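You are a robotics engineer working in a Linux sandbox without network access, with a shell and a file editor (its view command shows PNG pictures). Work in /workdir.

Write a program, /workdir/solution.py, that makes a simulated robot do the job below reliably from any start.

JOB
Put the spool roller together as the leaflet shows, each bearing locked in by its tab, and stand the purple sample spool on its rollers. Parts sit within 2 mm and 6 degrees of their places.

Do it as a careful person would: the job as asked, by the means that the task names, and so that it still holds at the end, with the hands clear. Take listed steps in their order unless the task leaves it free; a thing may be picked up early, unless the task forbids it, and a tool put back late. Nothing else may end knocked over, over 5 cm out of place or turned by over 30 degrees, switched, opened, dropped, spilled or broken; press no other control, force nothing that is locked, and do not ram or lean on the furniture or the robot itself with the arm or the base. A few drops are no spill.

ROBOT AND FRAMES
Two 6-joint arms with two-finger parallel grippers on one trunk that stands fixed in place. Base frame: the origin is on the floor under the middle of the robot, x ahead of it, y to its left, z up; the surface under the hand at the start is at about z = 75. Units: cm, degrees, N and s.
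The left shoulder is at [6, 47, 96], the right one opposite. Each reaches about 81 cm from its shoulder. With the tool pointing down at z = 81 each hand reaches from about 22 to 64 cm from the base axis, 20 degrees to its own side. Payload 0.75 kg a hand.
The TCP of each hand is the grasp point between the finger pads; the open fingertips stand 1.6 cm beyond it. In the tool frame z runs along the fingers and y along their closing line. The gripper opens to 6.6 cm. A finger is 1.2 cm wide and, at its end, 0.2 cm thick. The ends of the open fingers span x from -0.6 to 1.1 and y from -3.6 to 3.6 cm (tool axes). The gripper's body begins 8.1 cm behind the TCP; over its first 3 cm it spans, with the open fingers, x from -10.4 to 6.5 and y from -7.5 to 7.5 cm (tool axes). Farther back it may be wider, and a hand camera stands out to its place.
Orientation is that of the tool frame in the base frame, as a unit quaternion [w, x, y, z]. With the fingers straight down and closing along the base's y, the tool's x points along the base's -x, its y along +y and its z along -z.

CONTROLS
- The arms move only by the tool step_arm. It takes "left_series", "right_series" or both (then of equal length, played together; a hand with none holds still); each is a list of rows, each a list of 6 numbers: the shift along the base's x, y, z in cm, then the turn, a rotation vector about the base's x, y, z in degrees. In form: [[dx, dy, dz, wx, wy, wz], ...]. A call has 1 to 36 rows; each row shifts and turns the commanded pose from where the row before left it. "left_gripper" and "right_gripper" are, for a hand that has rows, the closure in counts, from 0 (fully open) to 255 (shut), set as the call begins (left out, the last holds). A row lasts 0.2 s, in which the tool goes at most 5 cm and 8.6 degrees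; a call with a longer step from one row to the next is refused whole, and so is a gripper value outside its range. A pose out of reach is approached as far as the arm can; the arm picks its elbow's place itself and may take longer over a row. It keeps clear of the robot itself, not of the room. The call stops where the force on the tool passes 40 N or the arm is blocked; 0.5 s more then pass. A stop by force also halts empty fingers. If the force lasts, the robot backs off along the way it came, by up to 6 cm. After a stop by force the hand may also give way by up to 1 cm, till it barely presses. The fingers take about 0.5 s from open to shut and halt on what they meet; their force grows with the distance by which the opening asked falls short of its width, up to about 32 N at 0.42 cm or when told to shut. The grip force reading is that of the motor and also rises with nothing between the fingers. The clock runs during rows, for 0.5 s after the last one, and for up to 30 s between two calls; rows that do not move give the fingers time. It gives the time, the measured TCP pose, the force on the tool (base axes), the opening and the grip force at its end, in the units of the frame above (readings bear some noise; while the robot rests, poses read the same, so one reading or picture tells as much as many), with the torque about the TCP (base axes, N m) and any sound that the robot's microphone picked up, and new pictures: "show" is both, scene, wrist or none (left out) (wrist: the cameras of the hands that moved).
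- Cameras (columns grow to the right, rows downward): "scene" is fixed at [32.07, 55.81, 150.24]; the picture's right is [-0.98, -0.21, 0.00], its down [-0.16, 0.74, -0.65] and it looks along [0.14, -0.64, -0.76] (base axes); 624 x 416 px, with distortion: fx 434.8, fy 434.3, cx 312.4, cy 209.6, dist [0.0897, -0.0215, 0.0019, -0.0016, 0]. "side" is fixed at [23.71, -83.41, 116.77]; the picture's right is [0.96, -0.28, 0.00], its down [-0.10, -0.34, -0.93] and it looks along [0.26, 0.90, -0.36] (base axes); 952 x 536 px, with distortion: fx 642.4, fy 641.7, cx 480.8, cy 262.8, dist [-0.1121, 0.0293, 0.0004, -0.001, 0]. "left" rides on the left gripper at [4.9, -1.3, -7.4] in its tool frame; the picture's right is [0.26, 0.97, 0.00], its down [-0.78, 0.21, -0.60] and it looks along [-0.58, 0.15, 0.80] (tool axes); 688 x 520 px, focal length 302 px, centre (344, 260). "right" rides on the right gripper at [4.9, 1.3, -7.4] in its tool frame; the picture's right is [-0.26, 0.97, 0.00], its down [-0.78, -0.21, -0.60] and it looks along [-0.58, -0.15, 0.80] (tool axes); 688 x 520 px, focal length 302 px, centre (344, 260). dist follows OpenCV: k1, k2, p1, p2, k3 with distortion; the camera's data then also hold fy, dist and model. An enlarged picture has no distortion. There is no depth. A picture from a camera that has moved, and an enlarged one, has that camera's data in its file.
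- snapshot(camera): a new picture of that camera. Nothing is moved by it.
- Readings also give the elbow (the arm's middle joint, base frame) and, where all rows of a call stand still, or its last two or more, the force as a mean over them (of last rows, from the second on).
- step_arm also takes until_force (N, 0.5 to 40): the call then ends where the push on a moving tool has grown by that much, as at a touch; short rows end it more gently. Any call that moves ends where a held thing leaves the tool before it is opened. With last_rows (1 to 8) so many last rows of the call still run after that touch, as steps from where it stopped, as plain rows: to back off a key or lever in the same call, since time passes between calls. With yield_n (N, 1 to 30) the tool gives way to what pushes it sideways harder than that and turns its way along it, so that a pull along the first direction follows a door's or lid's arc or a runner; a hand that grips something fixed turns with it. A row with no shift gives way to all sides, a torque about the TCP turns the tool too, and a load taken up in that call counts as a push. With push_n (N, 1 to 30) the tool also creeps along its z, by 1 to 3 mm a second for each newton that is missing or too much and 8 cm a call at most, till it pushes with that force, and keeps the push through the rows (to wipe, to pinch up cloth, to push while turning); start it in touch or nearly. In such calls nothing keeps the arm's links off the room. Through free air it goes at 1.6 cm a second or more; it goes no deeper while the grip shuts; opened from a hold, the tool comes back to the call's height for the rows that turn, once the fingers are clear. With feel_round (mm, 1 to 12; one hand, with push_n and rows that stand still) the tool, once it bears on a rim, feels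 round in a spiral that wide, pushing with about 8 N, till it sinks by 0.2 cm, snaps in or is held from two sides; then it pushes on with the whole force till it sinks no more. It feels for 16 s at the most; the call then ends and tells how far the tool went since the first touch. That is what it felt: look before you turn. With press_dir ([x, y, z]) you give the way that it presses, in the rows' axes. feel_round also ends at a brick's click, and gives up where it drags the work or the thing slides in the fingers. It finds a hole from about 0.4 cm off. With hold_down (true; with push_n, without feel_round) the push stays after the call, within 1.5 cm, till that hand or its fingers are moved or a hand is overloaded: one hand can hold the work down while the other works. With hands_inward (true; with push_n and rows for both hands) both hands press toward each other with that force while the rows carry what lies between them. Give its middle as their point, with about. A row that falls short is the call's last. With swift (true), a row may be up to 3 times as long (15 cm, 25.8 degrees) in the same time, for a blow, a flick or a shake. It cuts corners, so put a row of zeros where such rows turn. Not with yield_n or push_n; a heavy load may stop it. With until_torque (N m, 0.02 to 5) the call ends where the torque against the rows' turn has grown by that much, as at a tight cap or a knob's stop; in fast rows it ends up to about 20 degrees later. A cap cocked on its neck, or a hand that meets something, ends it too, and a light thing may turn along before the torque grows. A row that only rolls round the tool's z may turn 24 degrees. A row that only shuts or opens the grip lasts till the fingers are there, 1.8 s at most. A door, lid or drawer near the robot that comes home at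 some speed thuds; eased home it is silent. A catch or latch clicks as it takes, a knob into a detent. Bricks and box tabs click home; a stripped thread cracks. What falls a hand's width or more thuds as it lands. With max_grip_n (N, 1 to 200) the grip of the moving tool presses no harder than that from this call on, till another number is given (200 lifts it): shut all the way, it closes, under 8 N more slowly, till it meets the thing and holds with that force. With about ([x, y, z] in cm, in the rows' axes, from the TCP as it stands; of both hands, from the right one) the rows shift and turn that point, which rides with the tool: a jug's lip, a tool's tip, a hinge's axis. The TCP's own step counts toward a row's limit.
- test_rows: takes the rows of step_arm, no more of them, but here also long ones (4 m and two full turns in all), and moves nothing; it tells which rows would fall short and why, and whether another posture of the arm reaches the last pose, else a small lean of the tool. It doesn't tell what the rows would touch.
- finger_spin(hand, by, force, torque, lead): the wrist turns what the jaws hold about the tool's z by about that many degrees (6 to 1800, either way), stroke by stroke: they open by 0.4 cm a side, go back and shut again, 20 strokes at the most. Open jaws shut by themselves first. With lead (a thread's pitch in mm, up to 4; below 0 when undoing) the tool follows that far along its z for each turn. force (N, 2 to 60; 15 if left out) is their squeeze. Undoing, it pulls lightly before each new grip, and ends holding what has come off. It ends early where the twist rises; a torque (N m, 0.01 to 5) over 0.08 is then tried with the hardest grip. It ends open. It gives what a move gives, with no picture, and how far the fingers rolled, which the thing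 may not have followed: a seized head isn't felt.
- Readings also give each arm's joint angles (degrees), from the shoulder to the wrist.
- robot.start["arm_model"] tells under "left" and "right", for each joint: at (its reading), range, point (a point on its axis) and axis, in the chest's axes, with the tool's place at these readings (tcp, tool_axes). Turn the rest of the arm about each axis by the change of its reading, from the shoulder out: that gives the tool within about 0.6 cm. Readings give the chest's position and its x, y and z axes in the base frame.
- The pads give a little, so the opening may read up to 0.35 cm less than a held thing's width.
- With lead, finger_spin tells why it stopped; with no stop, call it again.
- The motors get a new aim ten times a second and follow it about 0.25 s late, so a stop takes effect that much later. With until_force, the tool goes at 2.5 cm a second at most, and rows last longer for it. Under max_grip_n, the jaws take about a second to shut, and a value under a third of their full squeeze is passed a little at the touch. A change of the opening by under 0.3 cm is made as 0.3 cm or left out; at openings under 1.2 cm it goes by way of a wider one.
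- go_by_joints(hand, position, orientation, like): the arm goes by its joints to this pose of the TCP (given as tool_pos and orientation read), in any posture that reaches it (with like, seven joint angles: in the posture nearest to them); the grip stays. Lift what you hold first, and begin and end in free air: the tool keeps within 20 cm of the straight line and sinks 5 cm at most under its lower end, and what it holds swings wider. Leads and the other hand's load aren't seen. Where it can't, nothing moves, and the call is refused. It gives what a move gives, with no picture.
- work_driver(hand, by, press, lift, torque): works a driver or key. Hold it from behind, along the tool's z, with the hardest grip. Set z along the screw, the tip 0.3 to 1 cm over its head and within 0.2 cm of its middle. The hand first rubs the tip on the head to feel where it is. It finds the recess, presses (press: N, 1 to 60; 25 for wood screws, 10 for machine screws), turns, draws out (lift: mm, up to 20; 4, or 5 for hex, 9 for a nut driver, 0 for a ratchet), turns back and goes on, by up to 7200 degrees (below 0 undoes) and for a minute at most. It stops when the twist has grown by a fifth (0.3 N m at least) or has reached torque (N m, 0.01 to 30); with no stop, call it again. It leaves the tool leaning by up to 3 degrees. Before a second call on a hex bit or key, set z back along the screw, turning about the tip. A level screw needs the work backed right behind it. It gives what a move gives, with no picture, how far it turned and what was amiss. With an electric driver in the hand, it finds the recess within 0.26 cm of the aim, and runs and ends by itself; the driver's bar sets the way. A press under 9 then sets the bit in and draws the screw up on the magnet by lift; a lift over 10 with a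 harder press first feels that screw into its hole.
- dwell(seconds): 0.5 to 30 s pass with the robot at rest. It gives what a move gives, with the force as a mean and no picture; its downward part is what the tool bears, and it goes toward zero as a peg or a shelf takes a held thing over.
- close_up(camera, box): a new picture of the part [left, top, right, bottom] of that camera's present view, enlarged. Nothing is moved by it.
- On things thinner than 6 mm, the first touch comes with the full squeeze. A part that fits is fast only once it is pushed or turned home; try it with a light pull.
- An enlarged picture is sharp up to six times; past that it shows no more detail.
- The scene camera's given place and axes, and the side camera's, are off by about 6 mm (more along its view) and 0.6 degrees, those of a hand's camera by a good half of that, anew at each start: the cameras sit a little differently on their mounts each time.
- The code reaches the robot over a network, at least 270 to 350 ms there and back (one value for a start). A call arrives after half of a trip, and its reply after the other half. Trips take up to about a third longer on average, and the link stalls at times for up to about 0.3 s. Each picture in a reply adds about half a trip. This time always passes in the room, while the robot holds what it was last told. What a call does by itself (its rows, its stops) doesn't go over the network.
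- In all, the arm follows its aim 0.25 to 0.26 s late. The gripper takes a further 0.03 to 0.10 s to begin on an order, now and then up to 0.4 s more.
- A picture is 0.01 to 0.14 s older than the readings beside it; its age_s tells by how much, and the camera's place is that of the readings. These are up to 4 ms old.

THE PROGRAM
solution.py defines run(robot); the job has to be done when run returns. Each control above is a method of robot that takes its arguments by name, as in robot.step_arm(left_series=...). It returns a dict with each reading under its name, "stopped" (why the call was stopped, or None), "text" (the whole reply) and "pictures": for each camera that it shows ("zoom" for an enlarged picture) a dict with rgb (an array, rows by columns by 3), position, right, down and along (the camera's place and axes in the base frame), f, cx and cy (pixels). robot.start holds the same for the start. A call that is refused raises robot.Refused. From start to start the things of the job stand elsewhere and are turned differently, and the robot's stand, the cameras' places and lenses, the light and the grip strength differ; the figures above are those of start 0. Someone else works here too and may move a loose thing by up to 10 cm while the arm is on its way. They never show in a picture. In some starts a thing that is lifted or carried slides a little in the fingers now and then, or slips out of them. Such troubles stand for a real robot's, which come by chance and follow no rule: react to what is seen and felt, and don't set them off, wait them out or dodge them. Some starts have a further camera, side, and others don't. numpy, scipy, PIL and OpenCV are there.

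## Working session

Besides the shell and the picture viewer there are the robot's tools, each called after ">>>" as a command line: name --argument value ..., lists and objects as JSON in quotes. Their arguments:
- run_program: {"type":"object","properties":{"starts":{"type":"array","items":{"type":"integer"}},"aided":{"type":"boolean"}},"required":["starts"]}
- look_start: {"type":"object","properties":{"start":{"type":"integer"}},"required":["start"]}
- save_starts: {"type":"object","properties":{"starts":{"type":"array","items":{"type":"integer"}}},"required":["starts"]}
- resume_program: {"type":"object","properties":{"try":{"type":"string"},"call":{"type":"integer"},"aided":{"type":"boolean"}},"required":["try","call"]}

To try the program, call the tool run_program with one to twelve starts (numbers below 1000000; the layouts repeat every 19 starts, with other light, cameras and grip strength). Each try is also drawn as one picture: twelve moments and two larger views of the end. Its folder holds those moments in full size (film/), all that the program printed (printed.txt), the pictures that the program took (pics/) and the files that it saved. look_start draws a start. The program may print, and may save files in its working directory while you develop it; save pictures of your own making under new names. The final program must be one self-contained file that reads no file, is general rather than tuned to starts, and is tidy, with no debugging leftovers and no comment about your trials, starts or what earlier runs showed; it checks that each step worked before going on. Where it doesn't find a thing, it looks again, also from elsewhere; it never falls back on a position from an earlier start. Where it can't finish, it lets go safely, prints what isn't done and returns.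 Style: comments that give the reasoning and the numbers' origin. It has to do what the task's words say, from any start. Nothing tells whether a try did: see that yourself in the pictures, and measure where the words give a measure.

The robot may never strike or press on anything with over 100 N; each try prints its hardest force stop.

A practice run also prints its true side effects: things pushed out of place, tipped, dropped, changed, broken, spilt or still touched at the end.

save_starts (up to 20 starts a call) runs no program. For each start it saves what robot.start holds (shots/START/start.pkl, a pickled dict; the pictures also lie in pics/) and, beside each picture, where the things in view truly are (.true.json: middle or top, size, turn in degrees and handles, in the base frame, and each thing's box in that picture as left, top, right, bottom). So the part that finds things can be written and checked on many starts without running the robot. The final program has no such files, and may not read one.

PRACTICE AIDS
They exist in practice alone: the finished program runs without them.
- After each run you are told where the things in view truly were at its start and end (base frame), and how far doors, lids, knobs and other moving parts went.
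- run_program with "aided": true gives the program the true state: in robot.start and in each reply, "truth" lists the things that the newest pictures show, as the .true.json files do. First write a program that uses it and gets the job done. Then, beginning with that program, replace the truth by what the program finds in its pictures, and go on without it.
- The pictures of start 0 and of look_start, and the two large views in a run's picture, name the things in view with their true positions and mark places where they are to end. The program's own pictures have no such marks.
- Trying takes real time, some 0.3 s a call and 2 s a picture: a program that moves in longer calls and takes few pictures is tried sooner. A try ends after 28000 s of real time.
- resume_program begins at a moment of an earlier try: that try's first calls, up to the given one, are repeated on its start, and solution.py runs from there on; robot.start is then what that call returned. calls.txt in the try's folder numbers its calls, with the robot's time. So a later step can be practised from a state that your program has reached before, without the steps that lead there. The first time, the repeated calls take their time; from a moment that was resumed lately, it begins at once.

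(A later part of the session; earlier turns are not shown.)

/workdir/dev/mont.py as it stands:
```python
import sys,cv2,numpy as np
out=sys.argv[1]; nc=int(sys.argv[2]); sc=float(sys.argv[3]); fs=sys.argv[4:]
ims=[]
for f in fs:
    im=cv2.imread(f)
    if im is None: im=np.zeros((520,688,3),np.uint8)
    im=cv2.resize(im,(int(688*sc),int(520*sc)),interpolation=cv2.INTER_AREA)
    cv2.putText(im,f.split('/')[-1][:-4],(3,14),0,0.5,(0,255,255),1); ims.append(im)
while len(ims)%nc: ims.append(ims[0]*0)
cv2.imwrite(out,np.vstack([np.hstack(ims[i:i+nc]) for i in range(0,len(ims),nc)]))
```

```bash
cd /workdir/dev; cat src/20_shapes.py | sed -n 150,381p
```

```text
class Group:
    """Several (shape, pose) as one rigid shape, to be fitted to a picture together."""

    face = None

    def __init__(self, members):
        self.members = members
        skin = np.vstack([carry(T, shape.skin) for shape, T in members])
        self.centre = (skin.min(0) + skin.max(0)) / 2
        self.radius = np.linalg.norm(skin - self.centre, axis=1).max()

    def edges(self, eye):
        found = []
        for shape, T in self.members:
            points, tangents, outward = shape.edges(carry(inv(T), eye))
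            found.append((carry(T, points), tangents @ T[:3, :3].T, outward @ T[:3, :3].T))
        return map(np.concatenate, zip(*found))

    def hides(self, eye, points):
        return np.any([shape.hides(carry(inv(T), eye), carry(inv(T), points)) for shape, T in self.members], axis=0)


def clearance(bodies, others, far=1.0):
    """The least gap between two lists of (shape, pose) and to the bench, if it is under far."""
    for shape, T in bodies:
        middle = carry(T, shape.centre)
        if middle[2] - shape.radius < TABLE + far:
            far = min(far, (shape.skin @ T[2, :3]).min() + T[2, 3] - TABLE)
        for other, U in others:
            if far > 0 and norm(carry(U, other.centre) - middle) < shape.radius + other.radius + far:
                between = inv(U) @ T
                far = other.nearest(carry(between, shape.skin), far)
                far = shape.nearest(carry(inv(between), other.skin), far)
    return far


# ------------------------------------------------------------------ The kit, its trays and the hand
# The bench's height is given. All other sizes were measured on enlarged pictures of the things,
# to about 0.2 mm; the bearing is a standard 608 (22 x 8 x 7 mm).

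TABLE, TRAY_FLOOR = 75.0, 75.4
# A frame's bearing seats: this far to either side of its middle, and this high over its foot.
SEAT_X, SEAT_Z = 3.0, 3.4
# On the base: the slots' distance from the middle, the heights of their floor and of its top, the guide's hole.
SLOT_Y, SLOT_FLOOR, BASE_TOP, HOLE_X = 3.65, 0.4, 1.3, -5.64


def frame_shape():
    """Origin under the middle of the plate; x along it, y toward the housings, z up."""
    s = Shape(0.25)
    t = 0.567
    s.box(-5.2, 5.2, -t, t, 0, 1.4)
    for m in (-1, 1):
        c, seat = m * SEAT_X, (SEAT_Z, m * SEAT_X)
        pocket = drum('y', seat, 1.12, t - 0.72, 3)
        for k, end in ((m, m * 5.2), (-m, 0)):
            # On either side of the stub's slot: the plate, and the post and lip of a rail for the tab.
            s.prism('y', [(1.4, end), (5, end), (5, c + k * 0.587), (4.8, c + k * 0.417), (1.4, c + k * 0.417)],
                    -t, t, cut=pocket)
            s.box(c + k * 1.525, c + k * 1.9, t, 1.189, 2.8, 4.98)
            s.box(c + k * 1.213, c + k * 1.525, 0.93, 1.189, 2.8, 4.98)
            s.line((c + k * 0.934, t, 2.8), (c + k * 0.934, 1.937, 2.8))
        # The plate under that slot, and the cradle before the pocket.
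        s.box(c - 0.417, c + 0.417, -t, t, 1.4, 2.98, cut=pocket)
        s.box(c - 1.9, c + 1.9, t, 1.937, 1.9, 2.8, cut=drum('y', seat, 1.11, t - 0.01, 3))
        for radius, y in ((1.12, t), (1.12, t - 0.72), (1.11, 1.937)):
            s.circle('y', seat, radius, y)
    return s.done()


def tab_shape():
    """Origin under the middle of the blade; x along its width, z up to the head, whose edges are rounded."""
    s = Shape(0.15)
    s.prism('x', [(-0.1, 0), (0.1, 0), (0.15, 0.13), (0.15, 2.4), (-0.15, 2.4), (-0.15, 0.13)], -1.5, 1.5)
    r = 0.1
    low, high = np.array([-1.1, -0.6, 2.4]) + r, np.array([1.1, 0.6, 3.6]) - r
    for axis, (a, b, c) in AXES.items():
        grown = np.eye(3)[c] * r
        s.box(*np.c_[low - grown, high + grown].ravel(), edges=False)
        for centre in itertools.product((low[a], high[a]), (low[b], high[b])):
            s.cylinder(axis, centre, r, low[c], high[c], rims=False)
    return s.done()


def bearing_shape():
    """A bearing about the y axis, with the rims of its red seals."""
    s = Shape(0.15)
    s.face = Y
    s.cylinder('y', (0, 0), 1.1, -0.35, 0.35, cut=drum('y', (0, 0), 0.4, -1, 1))
    for y, radius in itertools.product((-0.35, 0.35), (0.4, 0.6, 0.925)):
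        s.circle('y', (0, 0), radius, y, drawn=True)
    return s.done()


def roller_shape():
    """Body, flanges and stubs about the y axis."""
    s = Shape(0.2)
    s.cylinder('y', (0, 0), 0.9, -2.7, 2.7)
    for m in (-1, 1):
        s.cylinder('y', (0, 0), 1.3, m * 2.7, m * 3.0)
        s.cylinder('y', (0, 0), 0.39, m * 3.0, m * 4.15)
    return s.done()


def guide_shape():
    """Origin under the post; the ring's axis lies along x."""
    s = Shape(0.15)
    s.box(-0.5, 0.5, -0.6, 0.6, 0, 2.9)
    s.cylinder('x', (0, 3.6), 1.0, -0.5, 0.5, cut=drum('x', (0, 3.6), 0.45, -1, 1))
    for x in (-0.5, 0.5):
        s.circle('x', (0, 3.6), 0.45, x)
    return s.done()


def base_shape():
    """Origin under the middle; the slots run along x, and the square hole lies at -x."""
    s = Shape(0.3)
    s.box(-6.6, 6.6, -6.5, 6.5, 0, SLOT_FLOOR, edges=False)
    for m in (-1, 1):
        for y0, y1 in ((0.62, 3.03), (4.27, 6.5)):
            s.box(-6.6, 6.6, m * y0, m * y1, 0, BASE_TOP, edges=False)
        for k in (-1, 1):
            s.box(k * 5.24, k * 6.6, m * 3.03, m * 4.27, 0, BASE_TOP, edges=False)
            s.line((k * 5.24, m * 3.03, BASE_TOP), (k * 5.24, m * 4.27, BASE_TOP))
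            s.line((-5.24, m * (SLOT_Y + k * 0.62), BASE_TOP), (5.24, m * (SLOT_Y + k * 0.62), BASE_TOP))
        s.box(m * 6.6, HOLE_X + m * 0.52, -0.62, 0.62, 0, BASE_TOP, edges=False)
        s.line((HOLE_X - 0.52, m * 0.62, BASE_TOP), (HOLE_X + 0.52, m * 0.62, BASE_TOP))
        s.line((HOLE_X + m * 0.52, -0.62, BASE_TOP), (HOLE_X + m * 0.52, 0.62, BASE_TOP))
        # The outer edges end short of the rounded corners.
        for z in (0, BASE_TOP):
            s.line((m * 6.6, -5.9, z), (m * 6.6, 5.9, z), drawn=True)
            s.line((-6, m * 6.5, z), (6, m * 6.5, z), drawn=True)
    return s.done()


def spool_shape():
    """Flanges and wound filament about the y axis."""
    s = Shape(0.5)
    hub = drum('y', (0, 0), 2.7, -4, 4)
    s.cylinder('y', (0, 0), 5.7, -2.21, 2.21, cut=hub)
    for m in (-1, 1):
        s.cylinder('y', (0, 0), 6.6, m * 2.21, m * 2.5, cut=hub)
        s.circle('y', (0, 0), 2.7, m * 2.5)
    return s.done()


def rails_shape(inner, outer, half_length, height):
    """Two low rails along y, on which a round part lies."""
    s = Shape(0.25)
    for m in (-1, 1):
        s.box(m * inner, m * outer, -half_length, half_length, 0, height)
    return s.done()


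def holder_shape(half_x, half_y, wall, height):
    """A low wall round the place of a part on a tray."""
    s = Shape(0.25)
    for m in (-1, 1):
        s.box(-half_x - wall, half_x + wall, m * half_y, m * (half_y + wall), 0, height)
        s.box(m * half_x, m * (half_x + wall), -half_y, half_y, 0, height)
    return s.done()


def tray_shape():
    """Origin in the middle of the tray's floor."""
    s = holder_shape(9.5, 16.0, 0.5, 0.9)
    s.box(-10, 10, -16.5, 16.5, -0.4, 0, edges=False)
    return s


# Cross-sections of a finger in the tool's axes, from the tip back: z, x from and to, y from and to.
# Its inner face leans, so the tip touches first.
FINGER = [(1.6, -0.145, 0.85, 0, 0.155), (-2.5, -1.65, 1.64, 0.4, 2.0),
          (-3.6, -2.6, 2.6, 0.5, 3.1), (-8.1, -2.7, 2.7, 0.9, 3.6)]


def finger_sections(side, gap=0.0):
    """The corners of those cross-sections, for the finger on one side."""
    return [np.array([(x1, y0, z), (x0, y0, z), (x0, y1, z), (x1, y1, z)]) * [1, side, 1] + [0, side * gap / 2, 0]
            for z, x0, x1, y0, y1 in FINGER]


def finger_shape(side):
    s = Shape(0.2)
    sections = finger_sections(side)
    s.loft(*sections[:2])
    s.spacing = 1.0
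    s.loft(np.vstack(sections[1:3]), sections[3], edges=False)
    for i, k in itertools.product(range(4), (2, 3)):
        s.line(sections[k][i], sections[k][i - 1], drawn=True)
        s.line(sections[k][i], sections[k - 1][i], drawn=True)
    return s.done()


def fingertips_shape(gap):
    """The ends of both fingers, whose straight edges show where the camera sits."""
    s = Shape(0.15)
    for side in (-1, 1):
        tip, middle = finger_sections(side, gap)[:2]
        s.loft(tip, middle, edges=False)
        for i in range(4):
            s.line(tip[i - 1], tip[i], drawn=True)
            s.line(tip[i], tip[i] + 0.7 * (middle[i] - tip[i]), drawn=True)
    return s.done()


def palm_shape():
    """The fingers' rail, the camera, the motor and the wrist: a cross within the body's given spans."""
    s = Shape(0.8)
    s.box(-2.4, 2.4, -7.6, 7.6, -10.4, -7.7)
    s.box(2.4, 6.6, -2.5, 2.5, -9.9, -7.1)
    s.box(-10.8, 3, -2.7, 2.7, -14.4, -9.9)
    s.box(-4, 4, -4, 4, -24, -14.4)
    return s.done()


def block(*bounds):
    s = Shape(2.0)
    s.box(*bounds)
    return s.done()


FINGERS = {side: finger_shape(side) for side in (-1, 1)}
PALM = palm_shape()
FOREARM_BODY = block(-3, 3, -3, 3, 0, 30)
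# The beam that carries the arms, grown by the 2 cm that the robot keeps from itself.
TRUNK = block(0, 17.5, -60, 60, 70, 84.5)
# The leaflet and other people's things stand at the back of the bench; x counts from the trays' middles.
CLUTTER = block(20, 24, -60, 60, TABLE, 100)
```

```bash
cd /workdir/runs/048_start174/pics; python3 ../../../dev/mont.py /tmp/m.png 4 0.5 714_zoom.png 716_zoom.png 717_zoom.png 720_zoom.png 728_zoom.png 729_zoom.png 752_zoom.png 753_zoom.png 758_zoom.png 759_zoom.png 788_zoom.png 789_zoom.png
```

```text
(no output)
```

View /tmp/m.png

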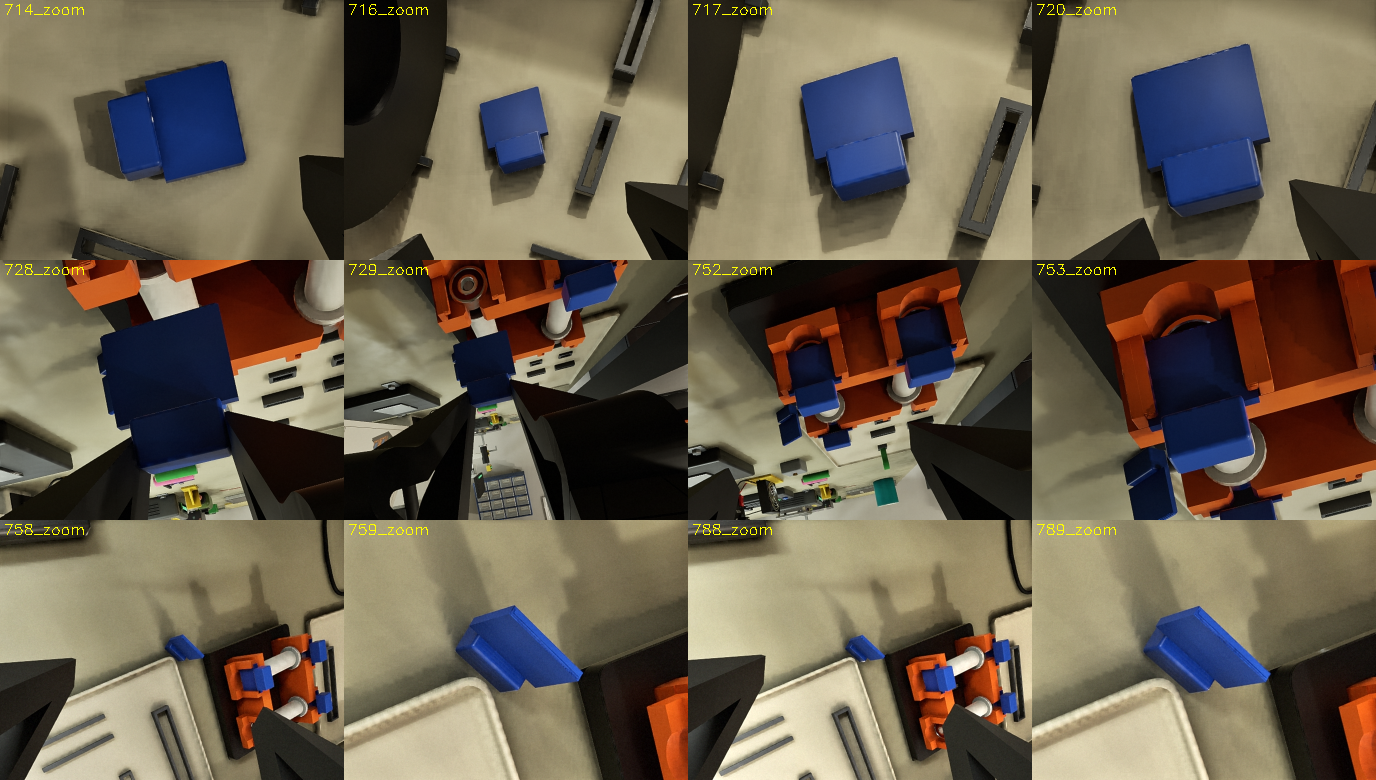

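```bash
cd /workdir/runs/048_start174/pics; ls *.png | sort -n | tail -62 | head -30 | tr '\n' ' '; python3 ../../../dev/mont.py /tmp/m.png 4 0.5 $(ls *.png | sort -n | tail -56 | head -16); cd ../../048_start175/pics;  python3 ../../../dev/mont.py /tmp/m2.png 4 0.5 $(ls *.png | sort -n | tail -30 | head -16)
```

```text
534_zoom.png 543_zoom.png 544_zoom.png 569_zoom.png 570_zoom.png 573_zoom.png 574_zoom.png 577_zoom.png 585_zoom.png 586_zoom.png 604_zoom.png 605_zoom.png 634_zoom.png 636_zoom.png 639_zoom.png 640_zoom.png 642_zoom.png 643_zoom.png 645_zoom.png 646_zoom.png 647_zoom.png 651_zoom.png 652_zoom.png 655_zoom.png 656_zoom.png 659_zoom.png 666_zoom.png 667_zoom.png 688_zoom.png 689_zoom.png 
```

View /tmp/m.png

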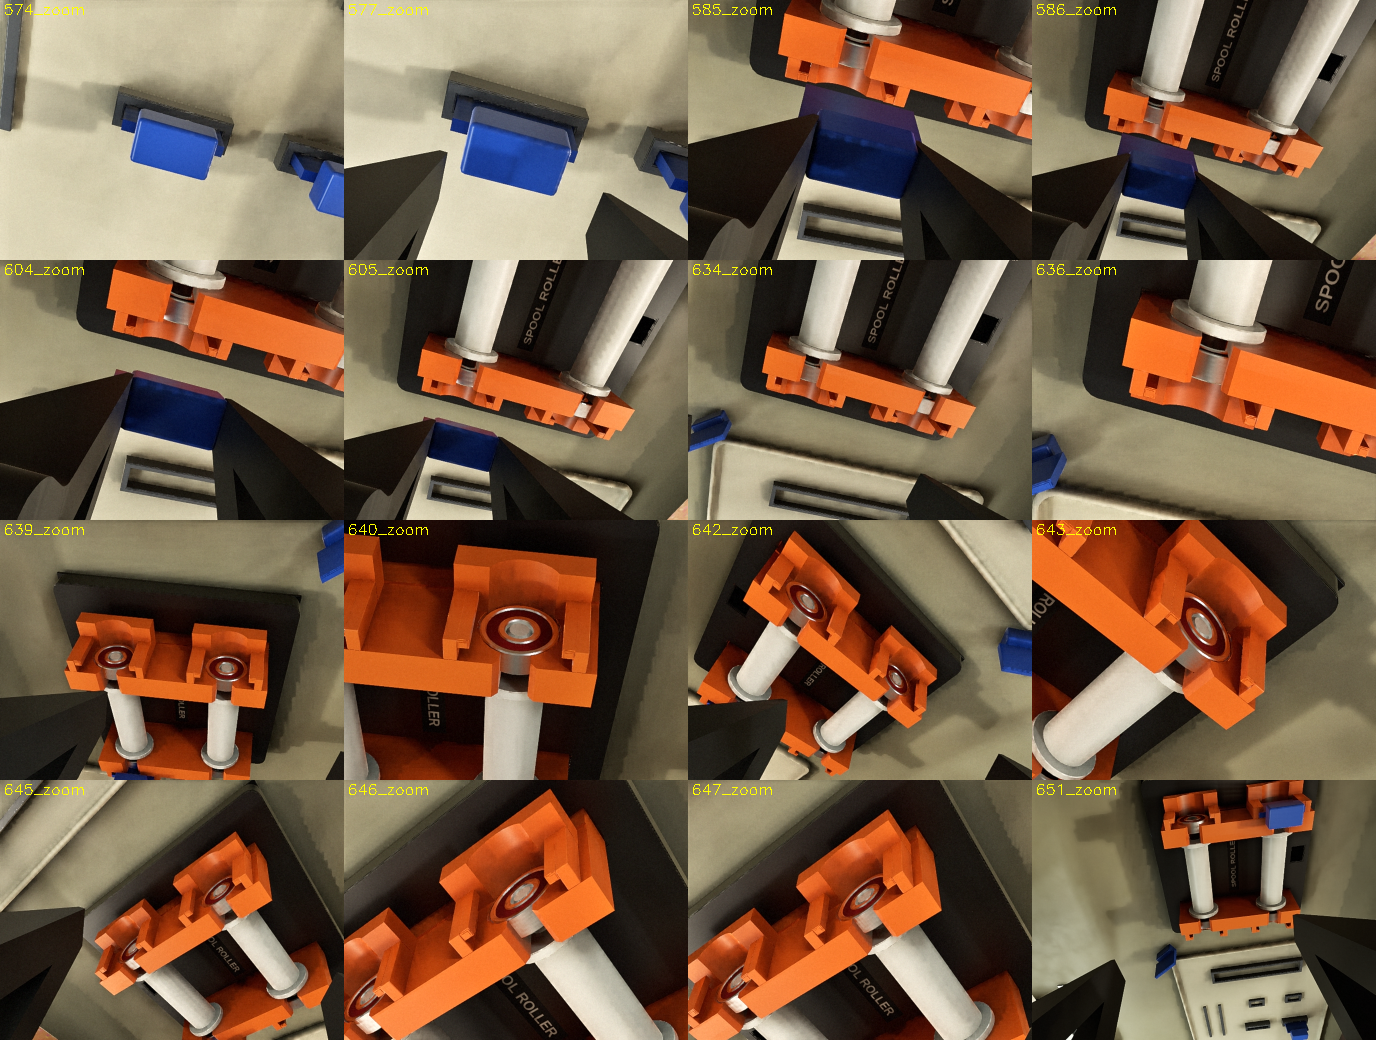

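View /tmp/m2.png

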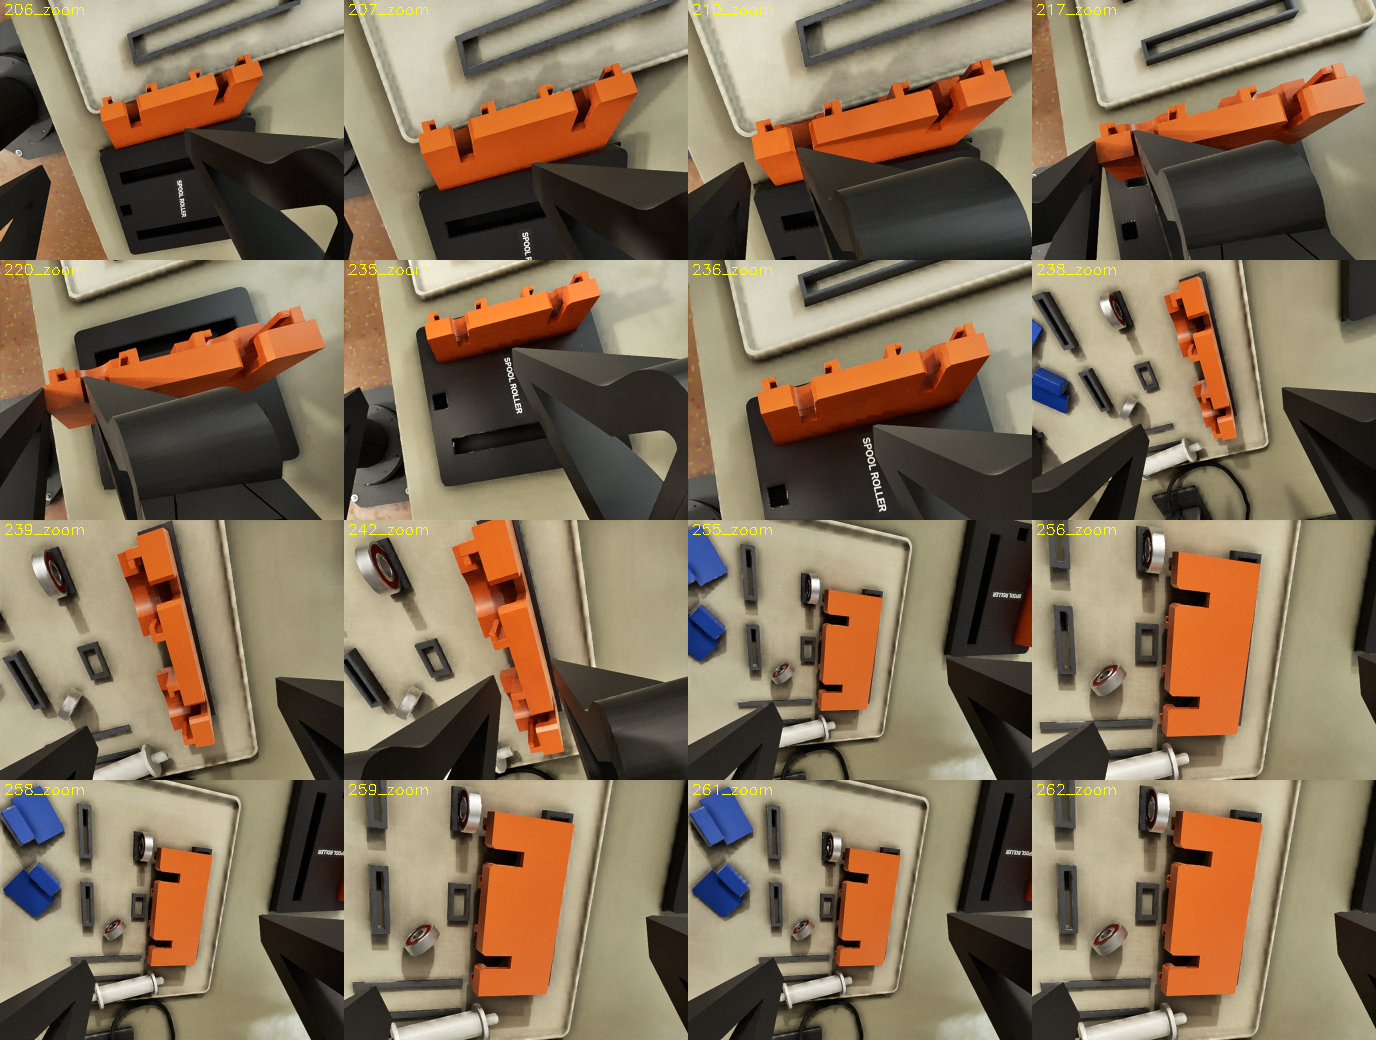

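```bash
cd /workdir/dev; nproc; sed -n 1,149p src/20_shapes.py; cat src/10_geo.py | grep -E "^def |^[A-Z]"
```

```text
2
# ------------------------------------------------------------------------------------------- Shapes

# For each axis: the two coordinates across it, and its own.
AXES = {'x': (1, 2, 0), 'y': (2, 0, 1), 'z': (0, 1, 2)}


def lift(axis, flat, height):
    """Points in space from points in the plane across an axis."""
    points = np.zeros((len(flat), 3))
    a, b, c = AXES[axis]
    points[:, a], points[:, b], points[:, c] = flat[:, 0], flat[:, 1], height
    return points


def polygon(centre, radius, corners):
    turn = (np.arange(corners) + 0.5) * 2 * np.pi / corners
    return np.c_[np.cos(turn), np.sin(turn)] * radius + centre


def hull(points):
    """The planes (normal, distance) of the convex body round these points."""
    return np.unique(np.round(ConvexHull(points).equations * [1, 1, 1, -1], 6) + 0.0, axis=0)


def drum(axis, centre, radius, start, end):
    """The planes of a cylinder, with enough of them to keep within a third of a millimetre."""
    flat = polygon(centre, radius, 48 if radius > 3 else 24)
    return hull(np.vstack([lift(axis, flat, start), lift(axis, flat, end)]))


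class Shape:
    """A body of convex pieces, each less an optional convex cut, with points along its edges.

    The one model serves to fit pictures, to tell what hides what, and to keep clear.
    """

    # The normal of a face that has to be in view for the body to be recognised.
    face = None

    def __init__(self, spacing):
        self.spacing = spacing
        self.pieces, self.drums, self.lines = [], [], []

    def line(self, a, b, drawn=False):
        """Add an edge; a drawn one is kept even where the pieces form none."""
        a, b = np.array(a, float), np.array(b, float)
        n = max(1, round(norm(b - a) / self.spacing))
        self.lines.append((a + np.outer((np.arange(n) + 0.5) / n, b - a),
                           np.tile(unit(b - a), (n, 1)), np.full(n, drawn)))

    def circle(self, axis, centre, radius, height, drawn=False):
        rim = polygon(0, 1, max(12, round(2 * np.pi * radius / self.spacing)))
        self.lines.append((lift(axis, rim * radius + centre, height),
                           lift(axis, rim[:, ::-1] * [-1, 1], 0), np.full(len(rim), drawn)))

    def loft(self, bottom, top, cut=None, edges=True):
        self.pieces.append((hull(np.vstack([bottom, top])), cut))
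        for i in range(len(top) if edges else 0):
            self.line(bottom[i - 1], bottom[i])
            self.line(top[i - 1], top[i])
            self.line(bottom[i], top[i])

    def prism(self, axis, corners, start, end, **options):
        corners = np.array(corners, float)
        self.loft(lift(axis, corners, start), lift(axis, corners, end), **options)

    def box(self, x0, x1, y0, y1, z0, z1, **options):
        self.prism('z', [(x0, y0), (x1, y0), (x1, y1), (x0, y1)], z0, z1, **options)

    def cylinder(self, axis, centre, radius, start, end, cut=None, rims=True):
        self.pieces.append((drum(axis, centre, radius, start, end), cut))
        for height in (start, end) if rims else ():
            self.circle(axis, centre, radius, height)
        n = max(2, round(abs(end - start) / self.spacing))
        self.drums.append((axis, np.array(centre, float), radius, start + (np.arange(n) + 0.5) / n * (end - start)))

    def done(self):
        """Keep the points on real edges: a small ring round those is not half full, nor all."""
        points, tangents, drawn = map(np.concatenate, zip(*self.lines))
        a = unit(np.cross(tangents, np.eye(3)[np.abs(tangents).argmin(1)]))
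        ring = polygon(0, 1, 16)
        ring = a[:, None] * ring[:, :1] + np.cross(tangents, a)[:, None] * ring[:, 1:]
        solid = self.distance(points[:, None] + 0.03 * ring) < 1e-6
        count = solid.sum(1)
        keep = drawn | ((count > 0) & (count <= 6)) | ((count >= 10) & (count <= 14))
        first = np.unique(np.round(points / 0.02).astype(int), axis=0, return_index=True)[1]
        keep &= np.isin(np.arange(len(points)), first)
        self.points, self.tangents = points[keep], tangents[keep]
        self.outward = unit((ring * ~solid[..., None]).sum(1)[keep])
        self.skin = np.vstack([self.points] + [lift(axis, polygon(centre, radius, 12), height)
                                               for axis, centre, radius, heights in self.drums
                                               for height in heights[::4]])
        self.low, self.high = self.skin.min(0), self.skin.max(0)
        self.centre = (self.low + self.high) / 2
        self.radius = np.linalg.norm(self.skin - self.centre, axis=1).max()
        return self

    def distance(self, points):
        """How far points lie outside the body; too little off corners, which errs safe."""
        nearest = np.full(points.shape[:-1], np.inf)
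        for planes, cut in self.pieces:
            d = (points @ planes[:, :3].T - planes[:, 3]).max(-1)
            if cut is not None:
                d = np.maximum(d, -(points @ cut[:, :3].T - cut[:, 3]).max(-1))
            nearest = np.minimum(nearest, d)
        return nearest

    def nearest(self, points, far):
        """The least distance of these points, if it is under far."""
        near = points[((points > self.low - far) & (points < self.high + far)).all(1)]
        return min(far, self.distance(near).min()) if len(near) else far

    def edges(self, eye):
        """Points, tangents and outward ways of all edges, with the round sides as seen from eye."""
        found = [(self.points, self.tangents, self.outward)]
        for axis, centre, radius, heights in self.drums:
            x, y = eye[list(AXES[axis][:2])] - centre
            for side in (-1, 1):
                turn = math.atan2(y, x) + side * math.acos(radius / max(radius, math.hypot(x, y)))
                way = np.tile([math.cos(turn), math.sin(turn)], (len(heights), 1))
                found.append((lift(axis, centre + radius * way, heights),
                              lift(axis, 0 * way, 1), lift(axis, 0.1 * way, 0)))
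        return map(np.concatenate, zip(*found))

    def hides(self, eye, points):
        """Which of the sight lines from eye to points pass through the body."""
        rays = (points - eye).astype(np.float32)
        along = np.clip(rays @ (self.centre - eye) / (rays * rays).sum(1), 0, 1)
        near = np.linalg.norm(eye + along[:, None] * rays - self.centre, axis=1) < self.radius + 0.3
        hidden = np.zeros(len(points), bool)

        def span(planes, rays):
            """Where each ray enters and leaves a convex piece, as shares of its length."""
            slope = planes[:, :3].astype(np.float32) @ rays.T + np.float32(1e-12)
            t = (planes[:, 3] - planes[:, :3] @ eye).astype(np.float32)[:, None] / slope
            return np.where(slope < 0, t, 0).max(0), np.where(slope > 0, t, 1).min(0).clip(max=1)

        for planes, cut in self.pieces:
            left = np.flatnonzero(near & ~hidden)
            if not len(left):
                break
            enter, leave = span(planes, rays[left])
            hit = enter < leave
            if cut is not None and hit.any():
                cut_enter, cut_leave = span(cut, rays[left[hit]])
                hit[hit] = (cut_enter > enter[hit]) | (cut_leave < leave[hit])
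            hidden[left[hit]] = True
        return hidden

The parts fit with less than a millimetre of play, while the arms' readings are off by several
Units are cm, degrees and N. A pose is a 4 x 4 matrix, in the robot's axes unless said otherwise;
X, Y, UP = np.eye(3)
RAD = math.pi / 180
def rot(vector):
def rotvec(R):
def pose(turn=(0, 0, 0), at=(0, 0, 0)):
def inv(T):
def carry(T, points):
def nudge(T, step):
def apart(T, T0):
def shifted(T, by):
def back_off(T, by):
def about(pivot, turn):
def level(T, z):
def unit(v):
def norm(v):
def angle(a, b):
def spread(sigmas, T=None, pivot=None):
def blurred(info, cov):
def fuse(expected, cov, seen, info):
```

```bash
cd /workdir/dev; cat src/30_arm.py; cd ../runs; grep "== CP" 047_start160/log.txt | cut -c1-50 | tr '\n' ';'; ls -d 04[027]_* | tr '\n' ' '
```

```text
# --------------------------------------------------------------------------------------------- Arms
# Joints are in the order waist, shoulder, elbow, forearm roll, wrist pitch, wrist roll.

# From the robot's arm model: the links' lengths, and the upper arm's slant at zero.
UPPER_ARM, FOREARM, HAND, ELBOW_BEND = 30.594, 30.0, 20.0, 11.31
# The joints' working ranges: those of the arm model or less, so that there is room to correct.
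JOINTS_FROM, JOINTS_TO = np.array([-60, -60, 0, -110, 18, -168]), np.array([130, 67, 160, 110, 121, 168])
# The tool pointing straight down.
DOWN = np.diag([-1.0, 1.0, -1.0])
# The widest gap, and the middle of the pads, which lies off the TCP (see FINGER).
OPEN, PAD_X = 6.6, 0.35
PAD = np.array([PAD_X, 0, 1.2])
# The hand cameras' pictures, in pixels.
VIEW, FOCAL = np.array([688, 520]), 302.3
# The servos' gains of this type of arm in N m/rad, turned into N cm a degree.
STIFFNESS = np.array([43, 265, 227, 78, 37, 10.4]) * 100 * RAD
# Measured as the gap between aims and readings: how far an aim must lead before friction lets the
# joint follow, and how far each joint sags when the upper arm, the forearm, the tool's z or its x is level.
DEAD_BAND = np.array([0.2, 0.72, 0.43, 0.1, 0.1, 0.3])
WEIGHT = np.array([[0, 0, 0, 0], [1.0, 0.46, 0.09, 0], [0, 0.62, 0, 0],
                   [0, 0, 0.63, 0], [0, 0, 0.52, 0], [0, 0, 0, -0.23]])
MOST_ROWS = 36


class Stopped(Exception):
    """A move ended early."""


def play(orders, gap=None):
    """Send joint aims, a row each, to one arm or to both: orders is {arm: aims}."""
    rows = {arm: arm.rows(aims) for arm, aims in orders.items()}
    grips = {} if gap is None else {arm.name + '_gripper': round(255 * (1 - min(gap, OPEN) / OPEN)) for arm in orders}
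    first = next(iter(orders))
    for i in range(0, len(rows[first]), MOST_ROWS):
        reply = first.robot.step_arm(**{arm.name + '_series': rows[arm][i:i + MOST_ROWS] for arm in orders}, **grips)
        for arm, aims in orders.items():
            arm.read(reply)
            arm.aim = aims[:i + MOST_ROWS][-1]
        if reply['stopped']:
            for arm in orders:
                arm.take_aim()
            raise Stopped(reply['stopped'])
        # Friction alone shows as up to 15 N, and no step here needs more than 10 N besides.
        if max(norm(arm.force) for arm in orders) > 28:
            raise Stopped('the hand presses on something')


class Arm:
    """One arm, moved in true poses: its readings are corrected by what its camera has seen.

    q are the joint angles as read, aim those that the robot steers for. The force reading drowns
    in friction, so a touch is told by where the hand gets to, and a force is made by aiming beyond.
    """

    def __init__(self, robot, name):
        self.robot, self.name = robot, name
        self.side = 1 if name == 'left' else -1
        self.shoulder = np.array([6.0, 47.0 * self.side, 96.0])
        self.signs = np.array([-self.side, 1, 1, -self.side, 1, -self.side])
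        self.read(robot.start)
        # way tells on which side of its dead band each aim lies; sag is what WEIGHT leaves unexplained.
        self.aim, self.way = self.q.copy(), np.zeros(6)
        self.sag, self.empty_sag = np.zeros(6), np.zeros(6)
        self.held, self.hold, self.grasp = None, None, None
        self.drawn_mount, self.skew = inv(self.read_pose) @ camera_pose(robot.start['pictures'][name]), np.zeros(3)
        self.set_errors(np.zeros(18))

    def set_errors(self, errors):
        """Offsets of the six joints, of the arm's foot (a nudge) and of the camera on its mount (a nudge)."""
        self.errors = errors
        self.foot = nudge(pose(at=self.shoulder), errors[6:12]) @ pose(at=-self.shoulder)
        self.mount = nudge(self.drawn_mount, errors[12:])

    def links(self, q):
        """The tool's pose by the drawing, with each joint's axis and a point on it."""
        a = q * self.signs
        turned = rot((0, 0, a[0]))
        forearm = turned @ rot((0, a[1] + a[2], 0))
        rolled = forearm @ rot((0, 0, a[3]))
        R = rolled @ rot((0, a[4], 0)) @ rot((0, 0, a[5]))
        elbow = self.shoulder + UPPER_ARM * (turned @ rot((0, a[1] + ELBOW_BEND, 0)))[:, 2]
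        wrist = elbow + FOREARM * forearm[:, 2]
        axes = np.array([UP, turned[:, 1], turned[:, 1], forearm[:, 2], rolled[:, 1], R[:, 2]])
        points = np.array([self.shoulder, self.shoulder, elbow, wrist, wrist, wrist])
        return pose(R, wrist + HAND * R[:, 2]), axes * self.signs[:, None], points

    def solve(self, T, least_bend=0.0):
        """The joint angles (elbow up) of a pose by the drawing; the arm stretches out if it is too far."""
        x, y, z = T[:3, 3] - HAND * T[:3, 2] - self.shoulder
        cos = (x * x + y * y + z * z - UPPER_ARM ** 2 - FOREARM ** 2) / (2 * UPPER_ARM * FOREARM)
        bend = max(least_bend * RAD, math.acos(min(1.0, max(-1.0, cos))))
        heading = math.atan2(y, x)
        rise = math.atan2(math.hypot(x, y), z) - math.atan2(FOREARM * math.sin(bend),
                                                            UPPER_ARM + FOREARM * math.cos(bend))
        M = (rot((0, 0, heading / RAD)) @ rot((0, (rise + bend) / RAD, 0))).T @ T[:3, :3]
        q = np.array([heading, rise, bend, math.atan2(M[1, 2], M[0, 2]),
                      math.acos(min(1.0, max(-1.0, M[2, 2]))), math.atan2(M[2, 1], -M[2, 0])])
        return q / RAD * self.signs + [0, -ELBOW_BEND, ELBOW_BEND, 0, 0, 0]

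    def tool_at(self, q):
        """The tool's true pose at these readings."""
        return self.foot @ self.links(q + self.errors[:6])[0]

    def joints_for(self, T):
        """The readings at a true pose. The robot follows no aim with a straighter elbow than 18 degrees."""
        return self.solve(inv(self.foot) @ T, 18) - self.errors[:6]

    def room(self, T):
        """By how many degrees the joints keep inside their working ranges at this pose."""
        q = self.joints_for(T)
        stretch = norm(T[:3, 3] - HAND * T[:3, 2] - carry(self.foot, self.shoulder))
        # At those 18 degrees the wrist is 59.8 cm out, and a centimetre less is worth 6 degrees or more.
        return min(np.min(q - JOINTS_FROM), np.min(JOINTS_TO - q), 6 * (59.8 - stretch))

    @property
    def tool(self):
        return self.tool_at(self.q)

    def read(self, reply):
        w, *v = reply[self.name + '_orientation']
        turn = unit(np.array(v)) * 2 * math.atan2(norm(v), w) / RAD
        self.read_pose = pose(turn, reply[self.name + '_tool_pos'])
        # The pose is given more finely than the joint angles are.
        self.q = self.solve(self.read_pose)
        self.gap = reply[self.name + '_finger_gap']
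        self.force = np.array(reply[self.name + '_contact_force'])
        self.reply = reply

    def rows(self, aims):
        """The rows of step_arm that lead from the present aim through these."""
        poses = [self.links(q)[0] for q in [self.aim, *aims]]
        return [apart(b, a).tolist() for a, b in zip(poses, poses[1:])]

    def take_aim(self):
        """Give the arm its own pose as its aim, so that the aim is known again."""
        self.aim, self.way = self.q.copy(), np.zeros(6)
        with contextlib.suppress(self.robot.Refused):
            self.read(self.robot.go_by_joints(hand=self.name, position=list(self.reply[self.name + '_tool_pos']),
                                              orientation=list(self.reply[self.name + '_orientation'])))

    def droop(self, q):
        """How far the aims must lead the joints to carry the arm's weight."""
        T, axes, points = self.links(q)
        levers = np.array([unit(points[2] - points[1]), unit(points[3] - points[2]), T[:3, 2], T[:3, 0]])
        return self.sag + (axes * (WEIGHT @ np.cross(levers, UP))).sum(1)

    def take_up_slack(self, way, aim):
        """The aim, moved across each joint's dead band to the side that the joint is to go."""
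        before, self.way = self.way, np.clip(way, -1, 1)
        return aim + DEAD_BAND * (self.way - before)

    def pressing(self, T, force, rows=3):
        """Aims that lead to T and beyond it by as much as makes the soft joints push with that force."""
        q = self.joints_for(T)
        _, axes, points = self.links(q)
        bend = np.cross(axes, carry(T, PAD) - points) @ force / STIFFNESS
        start = self.take_up_slack((q - self.q) / 0.1 + bend / DEAD_BAND, self.aim)
        goal = q + self.droop(q) + bend + DEAD_BAND * self.way
        return [start + (goal - start) * i / rows for i in range(rows + 1)]

    def press(self, force):
        """Push with that force from where the hand is."""
        play({self: self.pressing(self.tool, force)})

    def follow(self, path, speed=2.5, rest=2, learn=0.25, gap=None):
        """Move through joint angles at most speed cm a row, rest some rows, and learn that share of the sag."""
        aims, before, last = [], self.q, self.aim
        for q in path:
            ready = self.take_up_slack((q - before) / 0.1, last)
            if not aims and speed <= 1.5:
                # Else the joints would set off one by one, and the hand stray by up to 4 mm.
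                aims, last = [ready], ready
            goal = q + self.droop(q) + DEAD_BAND * self.way
            step = apart(self.links(goal)[0], self.links(last)[0])
            # A row may turn by 8.6 degrees; 6.5 leave room for the bow of a way by the joints.
            n = math.ceil(max(norm(step[:3]) / speed, np.abs(goal - last).max() / (2.4 * speed),
                              norm(step[3:]) / 6.5, 1e-6))
            aims += [last + (goal - last) * (i + 1) / n for i in range(n)]
            start, before, last = before, q, goal
        play({self: aims + [last] * rest}, gap)
        slack = self.aim - self.q - self.droop(self.q)
        # Friction and load together keep no joint more than 2 degrees from its aim.
        if learn and np.abs(slack).max() > 4:
            self.take_aim()
            raise Stopped(f'the {self.name} arm is held back')
        moved = np.abs(self.q - start) > 0.12
        expected = np.where(moved, DEAD_BAND * np.sign(self.q - start), np.clip(slack, -DEAD_BAND, DEAD_BAND))
        self.sag += (slack - expected) * learn

    def line(self, T, start=None):
        """Joint angles along the straight way to T, at most 2 cm and 5 degrees apart."""
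        start = self.tool if start is None else start
        step = apart(T, start)
        n = math.ceil(max(norm(step[:3]) / 2.0, norm(step[3:]) / 5, 1e-6))
        return [self.joints_for(nudge(start, step * (i + 1) / n)) for i in range(n)]

    def move(self, T, **options):
        """Go straight to T through free air."""
        self.follow(self.line(T), **options)

    def glide(self, *poses, speed=0.25):
        """Move slowly through these poses, on a way where the tool may touch something."""
        path = [q for a, b in zip((self.tool, *poses), poses) for q in self.line(b, a)]
        self.follow(path, speed, rest=1, learn=0)

    def settle(self, T, point=PAD):
        """Correct until a point of the tool is where it would be at T; the joints scatter by 1 mm."""
        for _ in range(3):
            if norm((carry(self.tool, point) - carry(T, point)) * [1, 1, 0.6]) < 0.1:
                break
            self.follow([self.joints_for(T)], rest=1)

    def grip(self, gap):
        """Set the fingers; four rows at rest cover their delay and their half second of travel."""
        play({self: [self.aim] * 4}, gap)

    def take_up(self, thing, grasp, hold):
        """Note that the hand has a thing, at the pose hold in the tool's axes."""
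        self.held, self.grasp, self.hold, self.empty_sag = thing, grasp, hold, self.sag.copy()

    def unload(self):
        """Forget the sag that came from the held thing's weight; the small parts cause none to speak of."""
        if self.held.kind in (BASE, SPOOL):
            self.sag = self.empty_sag.copy()

    def put_off(self):
        """Note that the hand bears its thing no more."""
        self.unload()
        self.held.T, self.held = self.tool @ self.hold, None

    def fingers(self, T=None, gap=None):
        """The fingers as (shape, pose), with the tool at T."""
        T, gap = self.tool if T is None else T, self.gap if gap is None else gap
        return [(shape, T @ pose(at=(0, side * gap / 2, 0))) for side, shape in FINGERS.items()]

    def bulk(self, T):
        """The gripper's body and the forearm as (shape, pose), with the tool at T."""
        _, axes, points = self.links(self.joints_for(T) + self.errors[:6])
        along = unit(points[3] - points[2])
        forearm = self.foot @ pose(np.array([np.cross(axes[2], along), axes[2], along]).T, points[2])
        return [(PALM, T), (FOREARM_BODY, forearm)]

    def load(self, T):
        return [(self.held.shape, T @ self.hold)] if self.held else []

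    def body(self, T, gap):
        return self.fingers(T, gap) + self.bulk(T) + self.load(T)

    def sight(self, point, turn, tilt):
        """A way up from point: tilt off the vertical, and turned inward from the way to the shoulder."""
        x, y, _ = self.shoulder - point
        return rot((0, 0, math.atan2(y, x) / RAD + self.side * turn)) @ rot((0, tilt, 0)) @ UP

    def find_skew(self):
        """The camera's given place is off the readings by a shift of up to 1.5 mm that does not turn with the hand.

        So with the hand rolled to one side and then to the other, it can be told from the camera's mount.
        """
        middle, mounts = self.q.copy(), []
        for roll in (-90, 90):
            self.follow([middle + (0, 0, 0, 0, 0, roll)], 4, rest=4)
            camera = camera_pose(self.robot.snapshot(camera=self.name)['pictures'][self.name])
            mounts.append(inv(self.read_pose) @ camera)
        self.drawn_mount = nudge(mounts[0], apart(mounts[1], mounts[0]) / 2)
        self.skew = apart(self.read_pose @ self.drawn_mount, camera)[:3]
        self.set_errors(self.errors)

    def picture(self, point, radius):
        """A picture of that radius round a point; it is sharp up to a sixfold enlargement."""
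        x, y, z = carry(inv(self.tool @ self.mount), point)
        z = max(z, 1.0)
        half = VIEW / 2 * np.clip(radius * FOCAL / z / (VIEW[1] / 2), 1 / 6, 1)
        middle = np.clip(VIEW / 2 + np.array([x, y]) * FOCAL / z, half, VIEW - half)
        reply = self.robot.close_up(camera=self.name, box=[round(v) for v in (*(middle - half), *(middle + half))])
        raw, = reply['pictures'].values()
        # Between calls the arm creeps by 0.1 mm a second; the camera's given place tells how far.
        self.q = self.solve(shifted(camera_pose(raw), self.skew) @ inv(self.drawn_mount))
        return Picture(raw, self.tool @ self.mount, self.fingers() + self.load(self.tool))


== CP 0 get_ready t 0 cpu 1 pics 0;== CP 98 place_base t 248 cpu 42 pics 55;== CP 123 build_in frame t 294 cpu 44 pics 60;== CP 153 build_in frame t 346 cpu 47 pics 67;== CP 190 build_in roller t 420 cpu 52 pics 74;== CP 222 build_in roller t 485 cpu 56 pics 81;== CP 253 build_in bearing t 560 cpu 59 pics 88;== CP 287 build_in bearing t 634 cpu 66 pics 95;== CP 321 push_home bearing t 708 cpu 72 pics 102;== CP 367 build_in bearing t 786 cpu 79 pics 110;== CP 404 build_in bearing t 870 cpu 84 pics 117;== CP 438 push_home bearing t 944 cpu 89 pics 124;== CP 510 build_in tab t 1096 cpu 99 pics 136;== CP 555 build_in tab t 1184 cpu 104 pics 143;== CP 596 build_in tab t 1260 cpu 108 pics 150;== CP 638 build_in tab t 1342 cpu 112 pics 157;== CP 681 build_in guide t 1428 cpu 116 pics 164;== CP 716 build_in spool t 1502 cpu 120 pics 171;== CP 752 None t 1576 cpu 124 pics 178;== CP 752 None t 1576 cpu 124 pics 178;040_start136 040_start137 040_start138 040_start139 040_start140 040_start141 040_start142 040_start143 040_start144 040_start145 040_start146 040_start147 042_start148 042_start149 042_start150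 042_start151 042_start152 042_start153 042_start154 042_start155 042_start156 042_start157 042_start158 042_start159 047_start160 047_start161 047_start162 047_start163 047_start164 047_start165 047_start166 047_start167 047_start168 047_start169 047_start170 047_start171 
```

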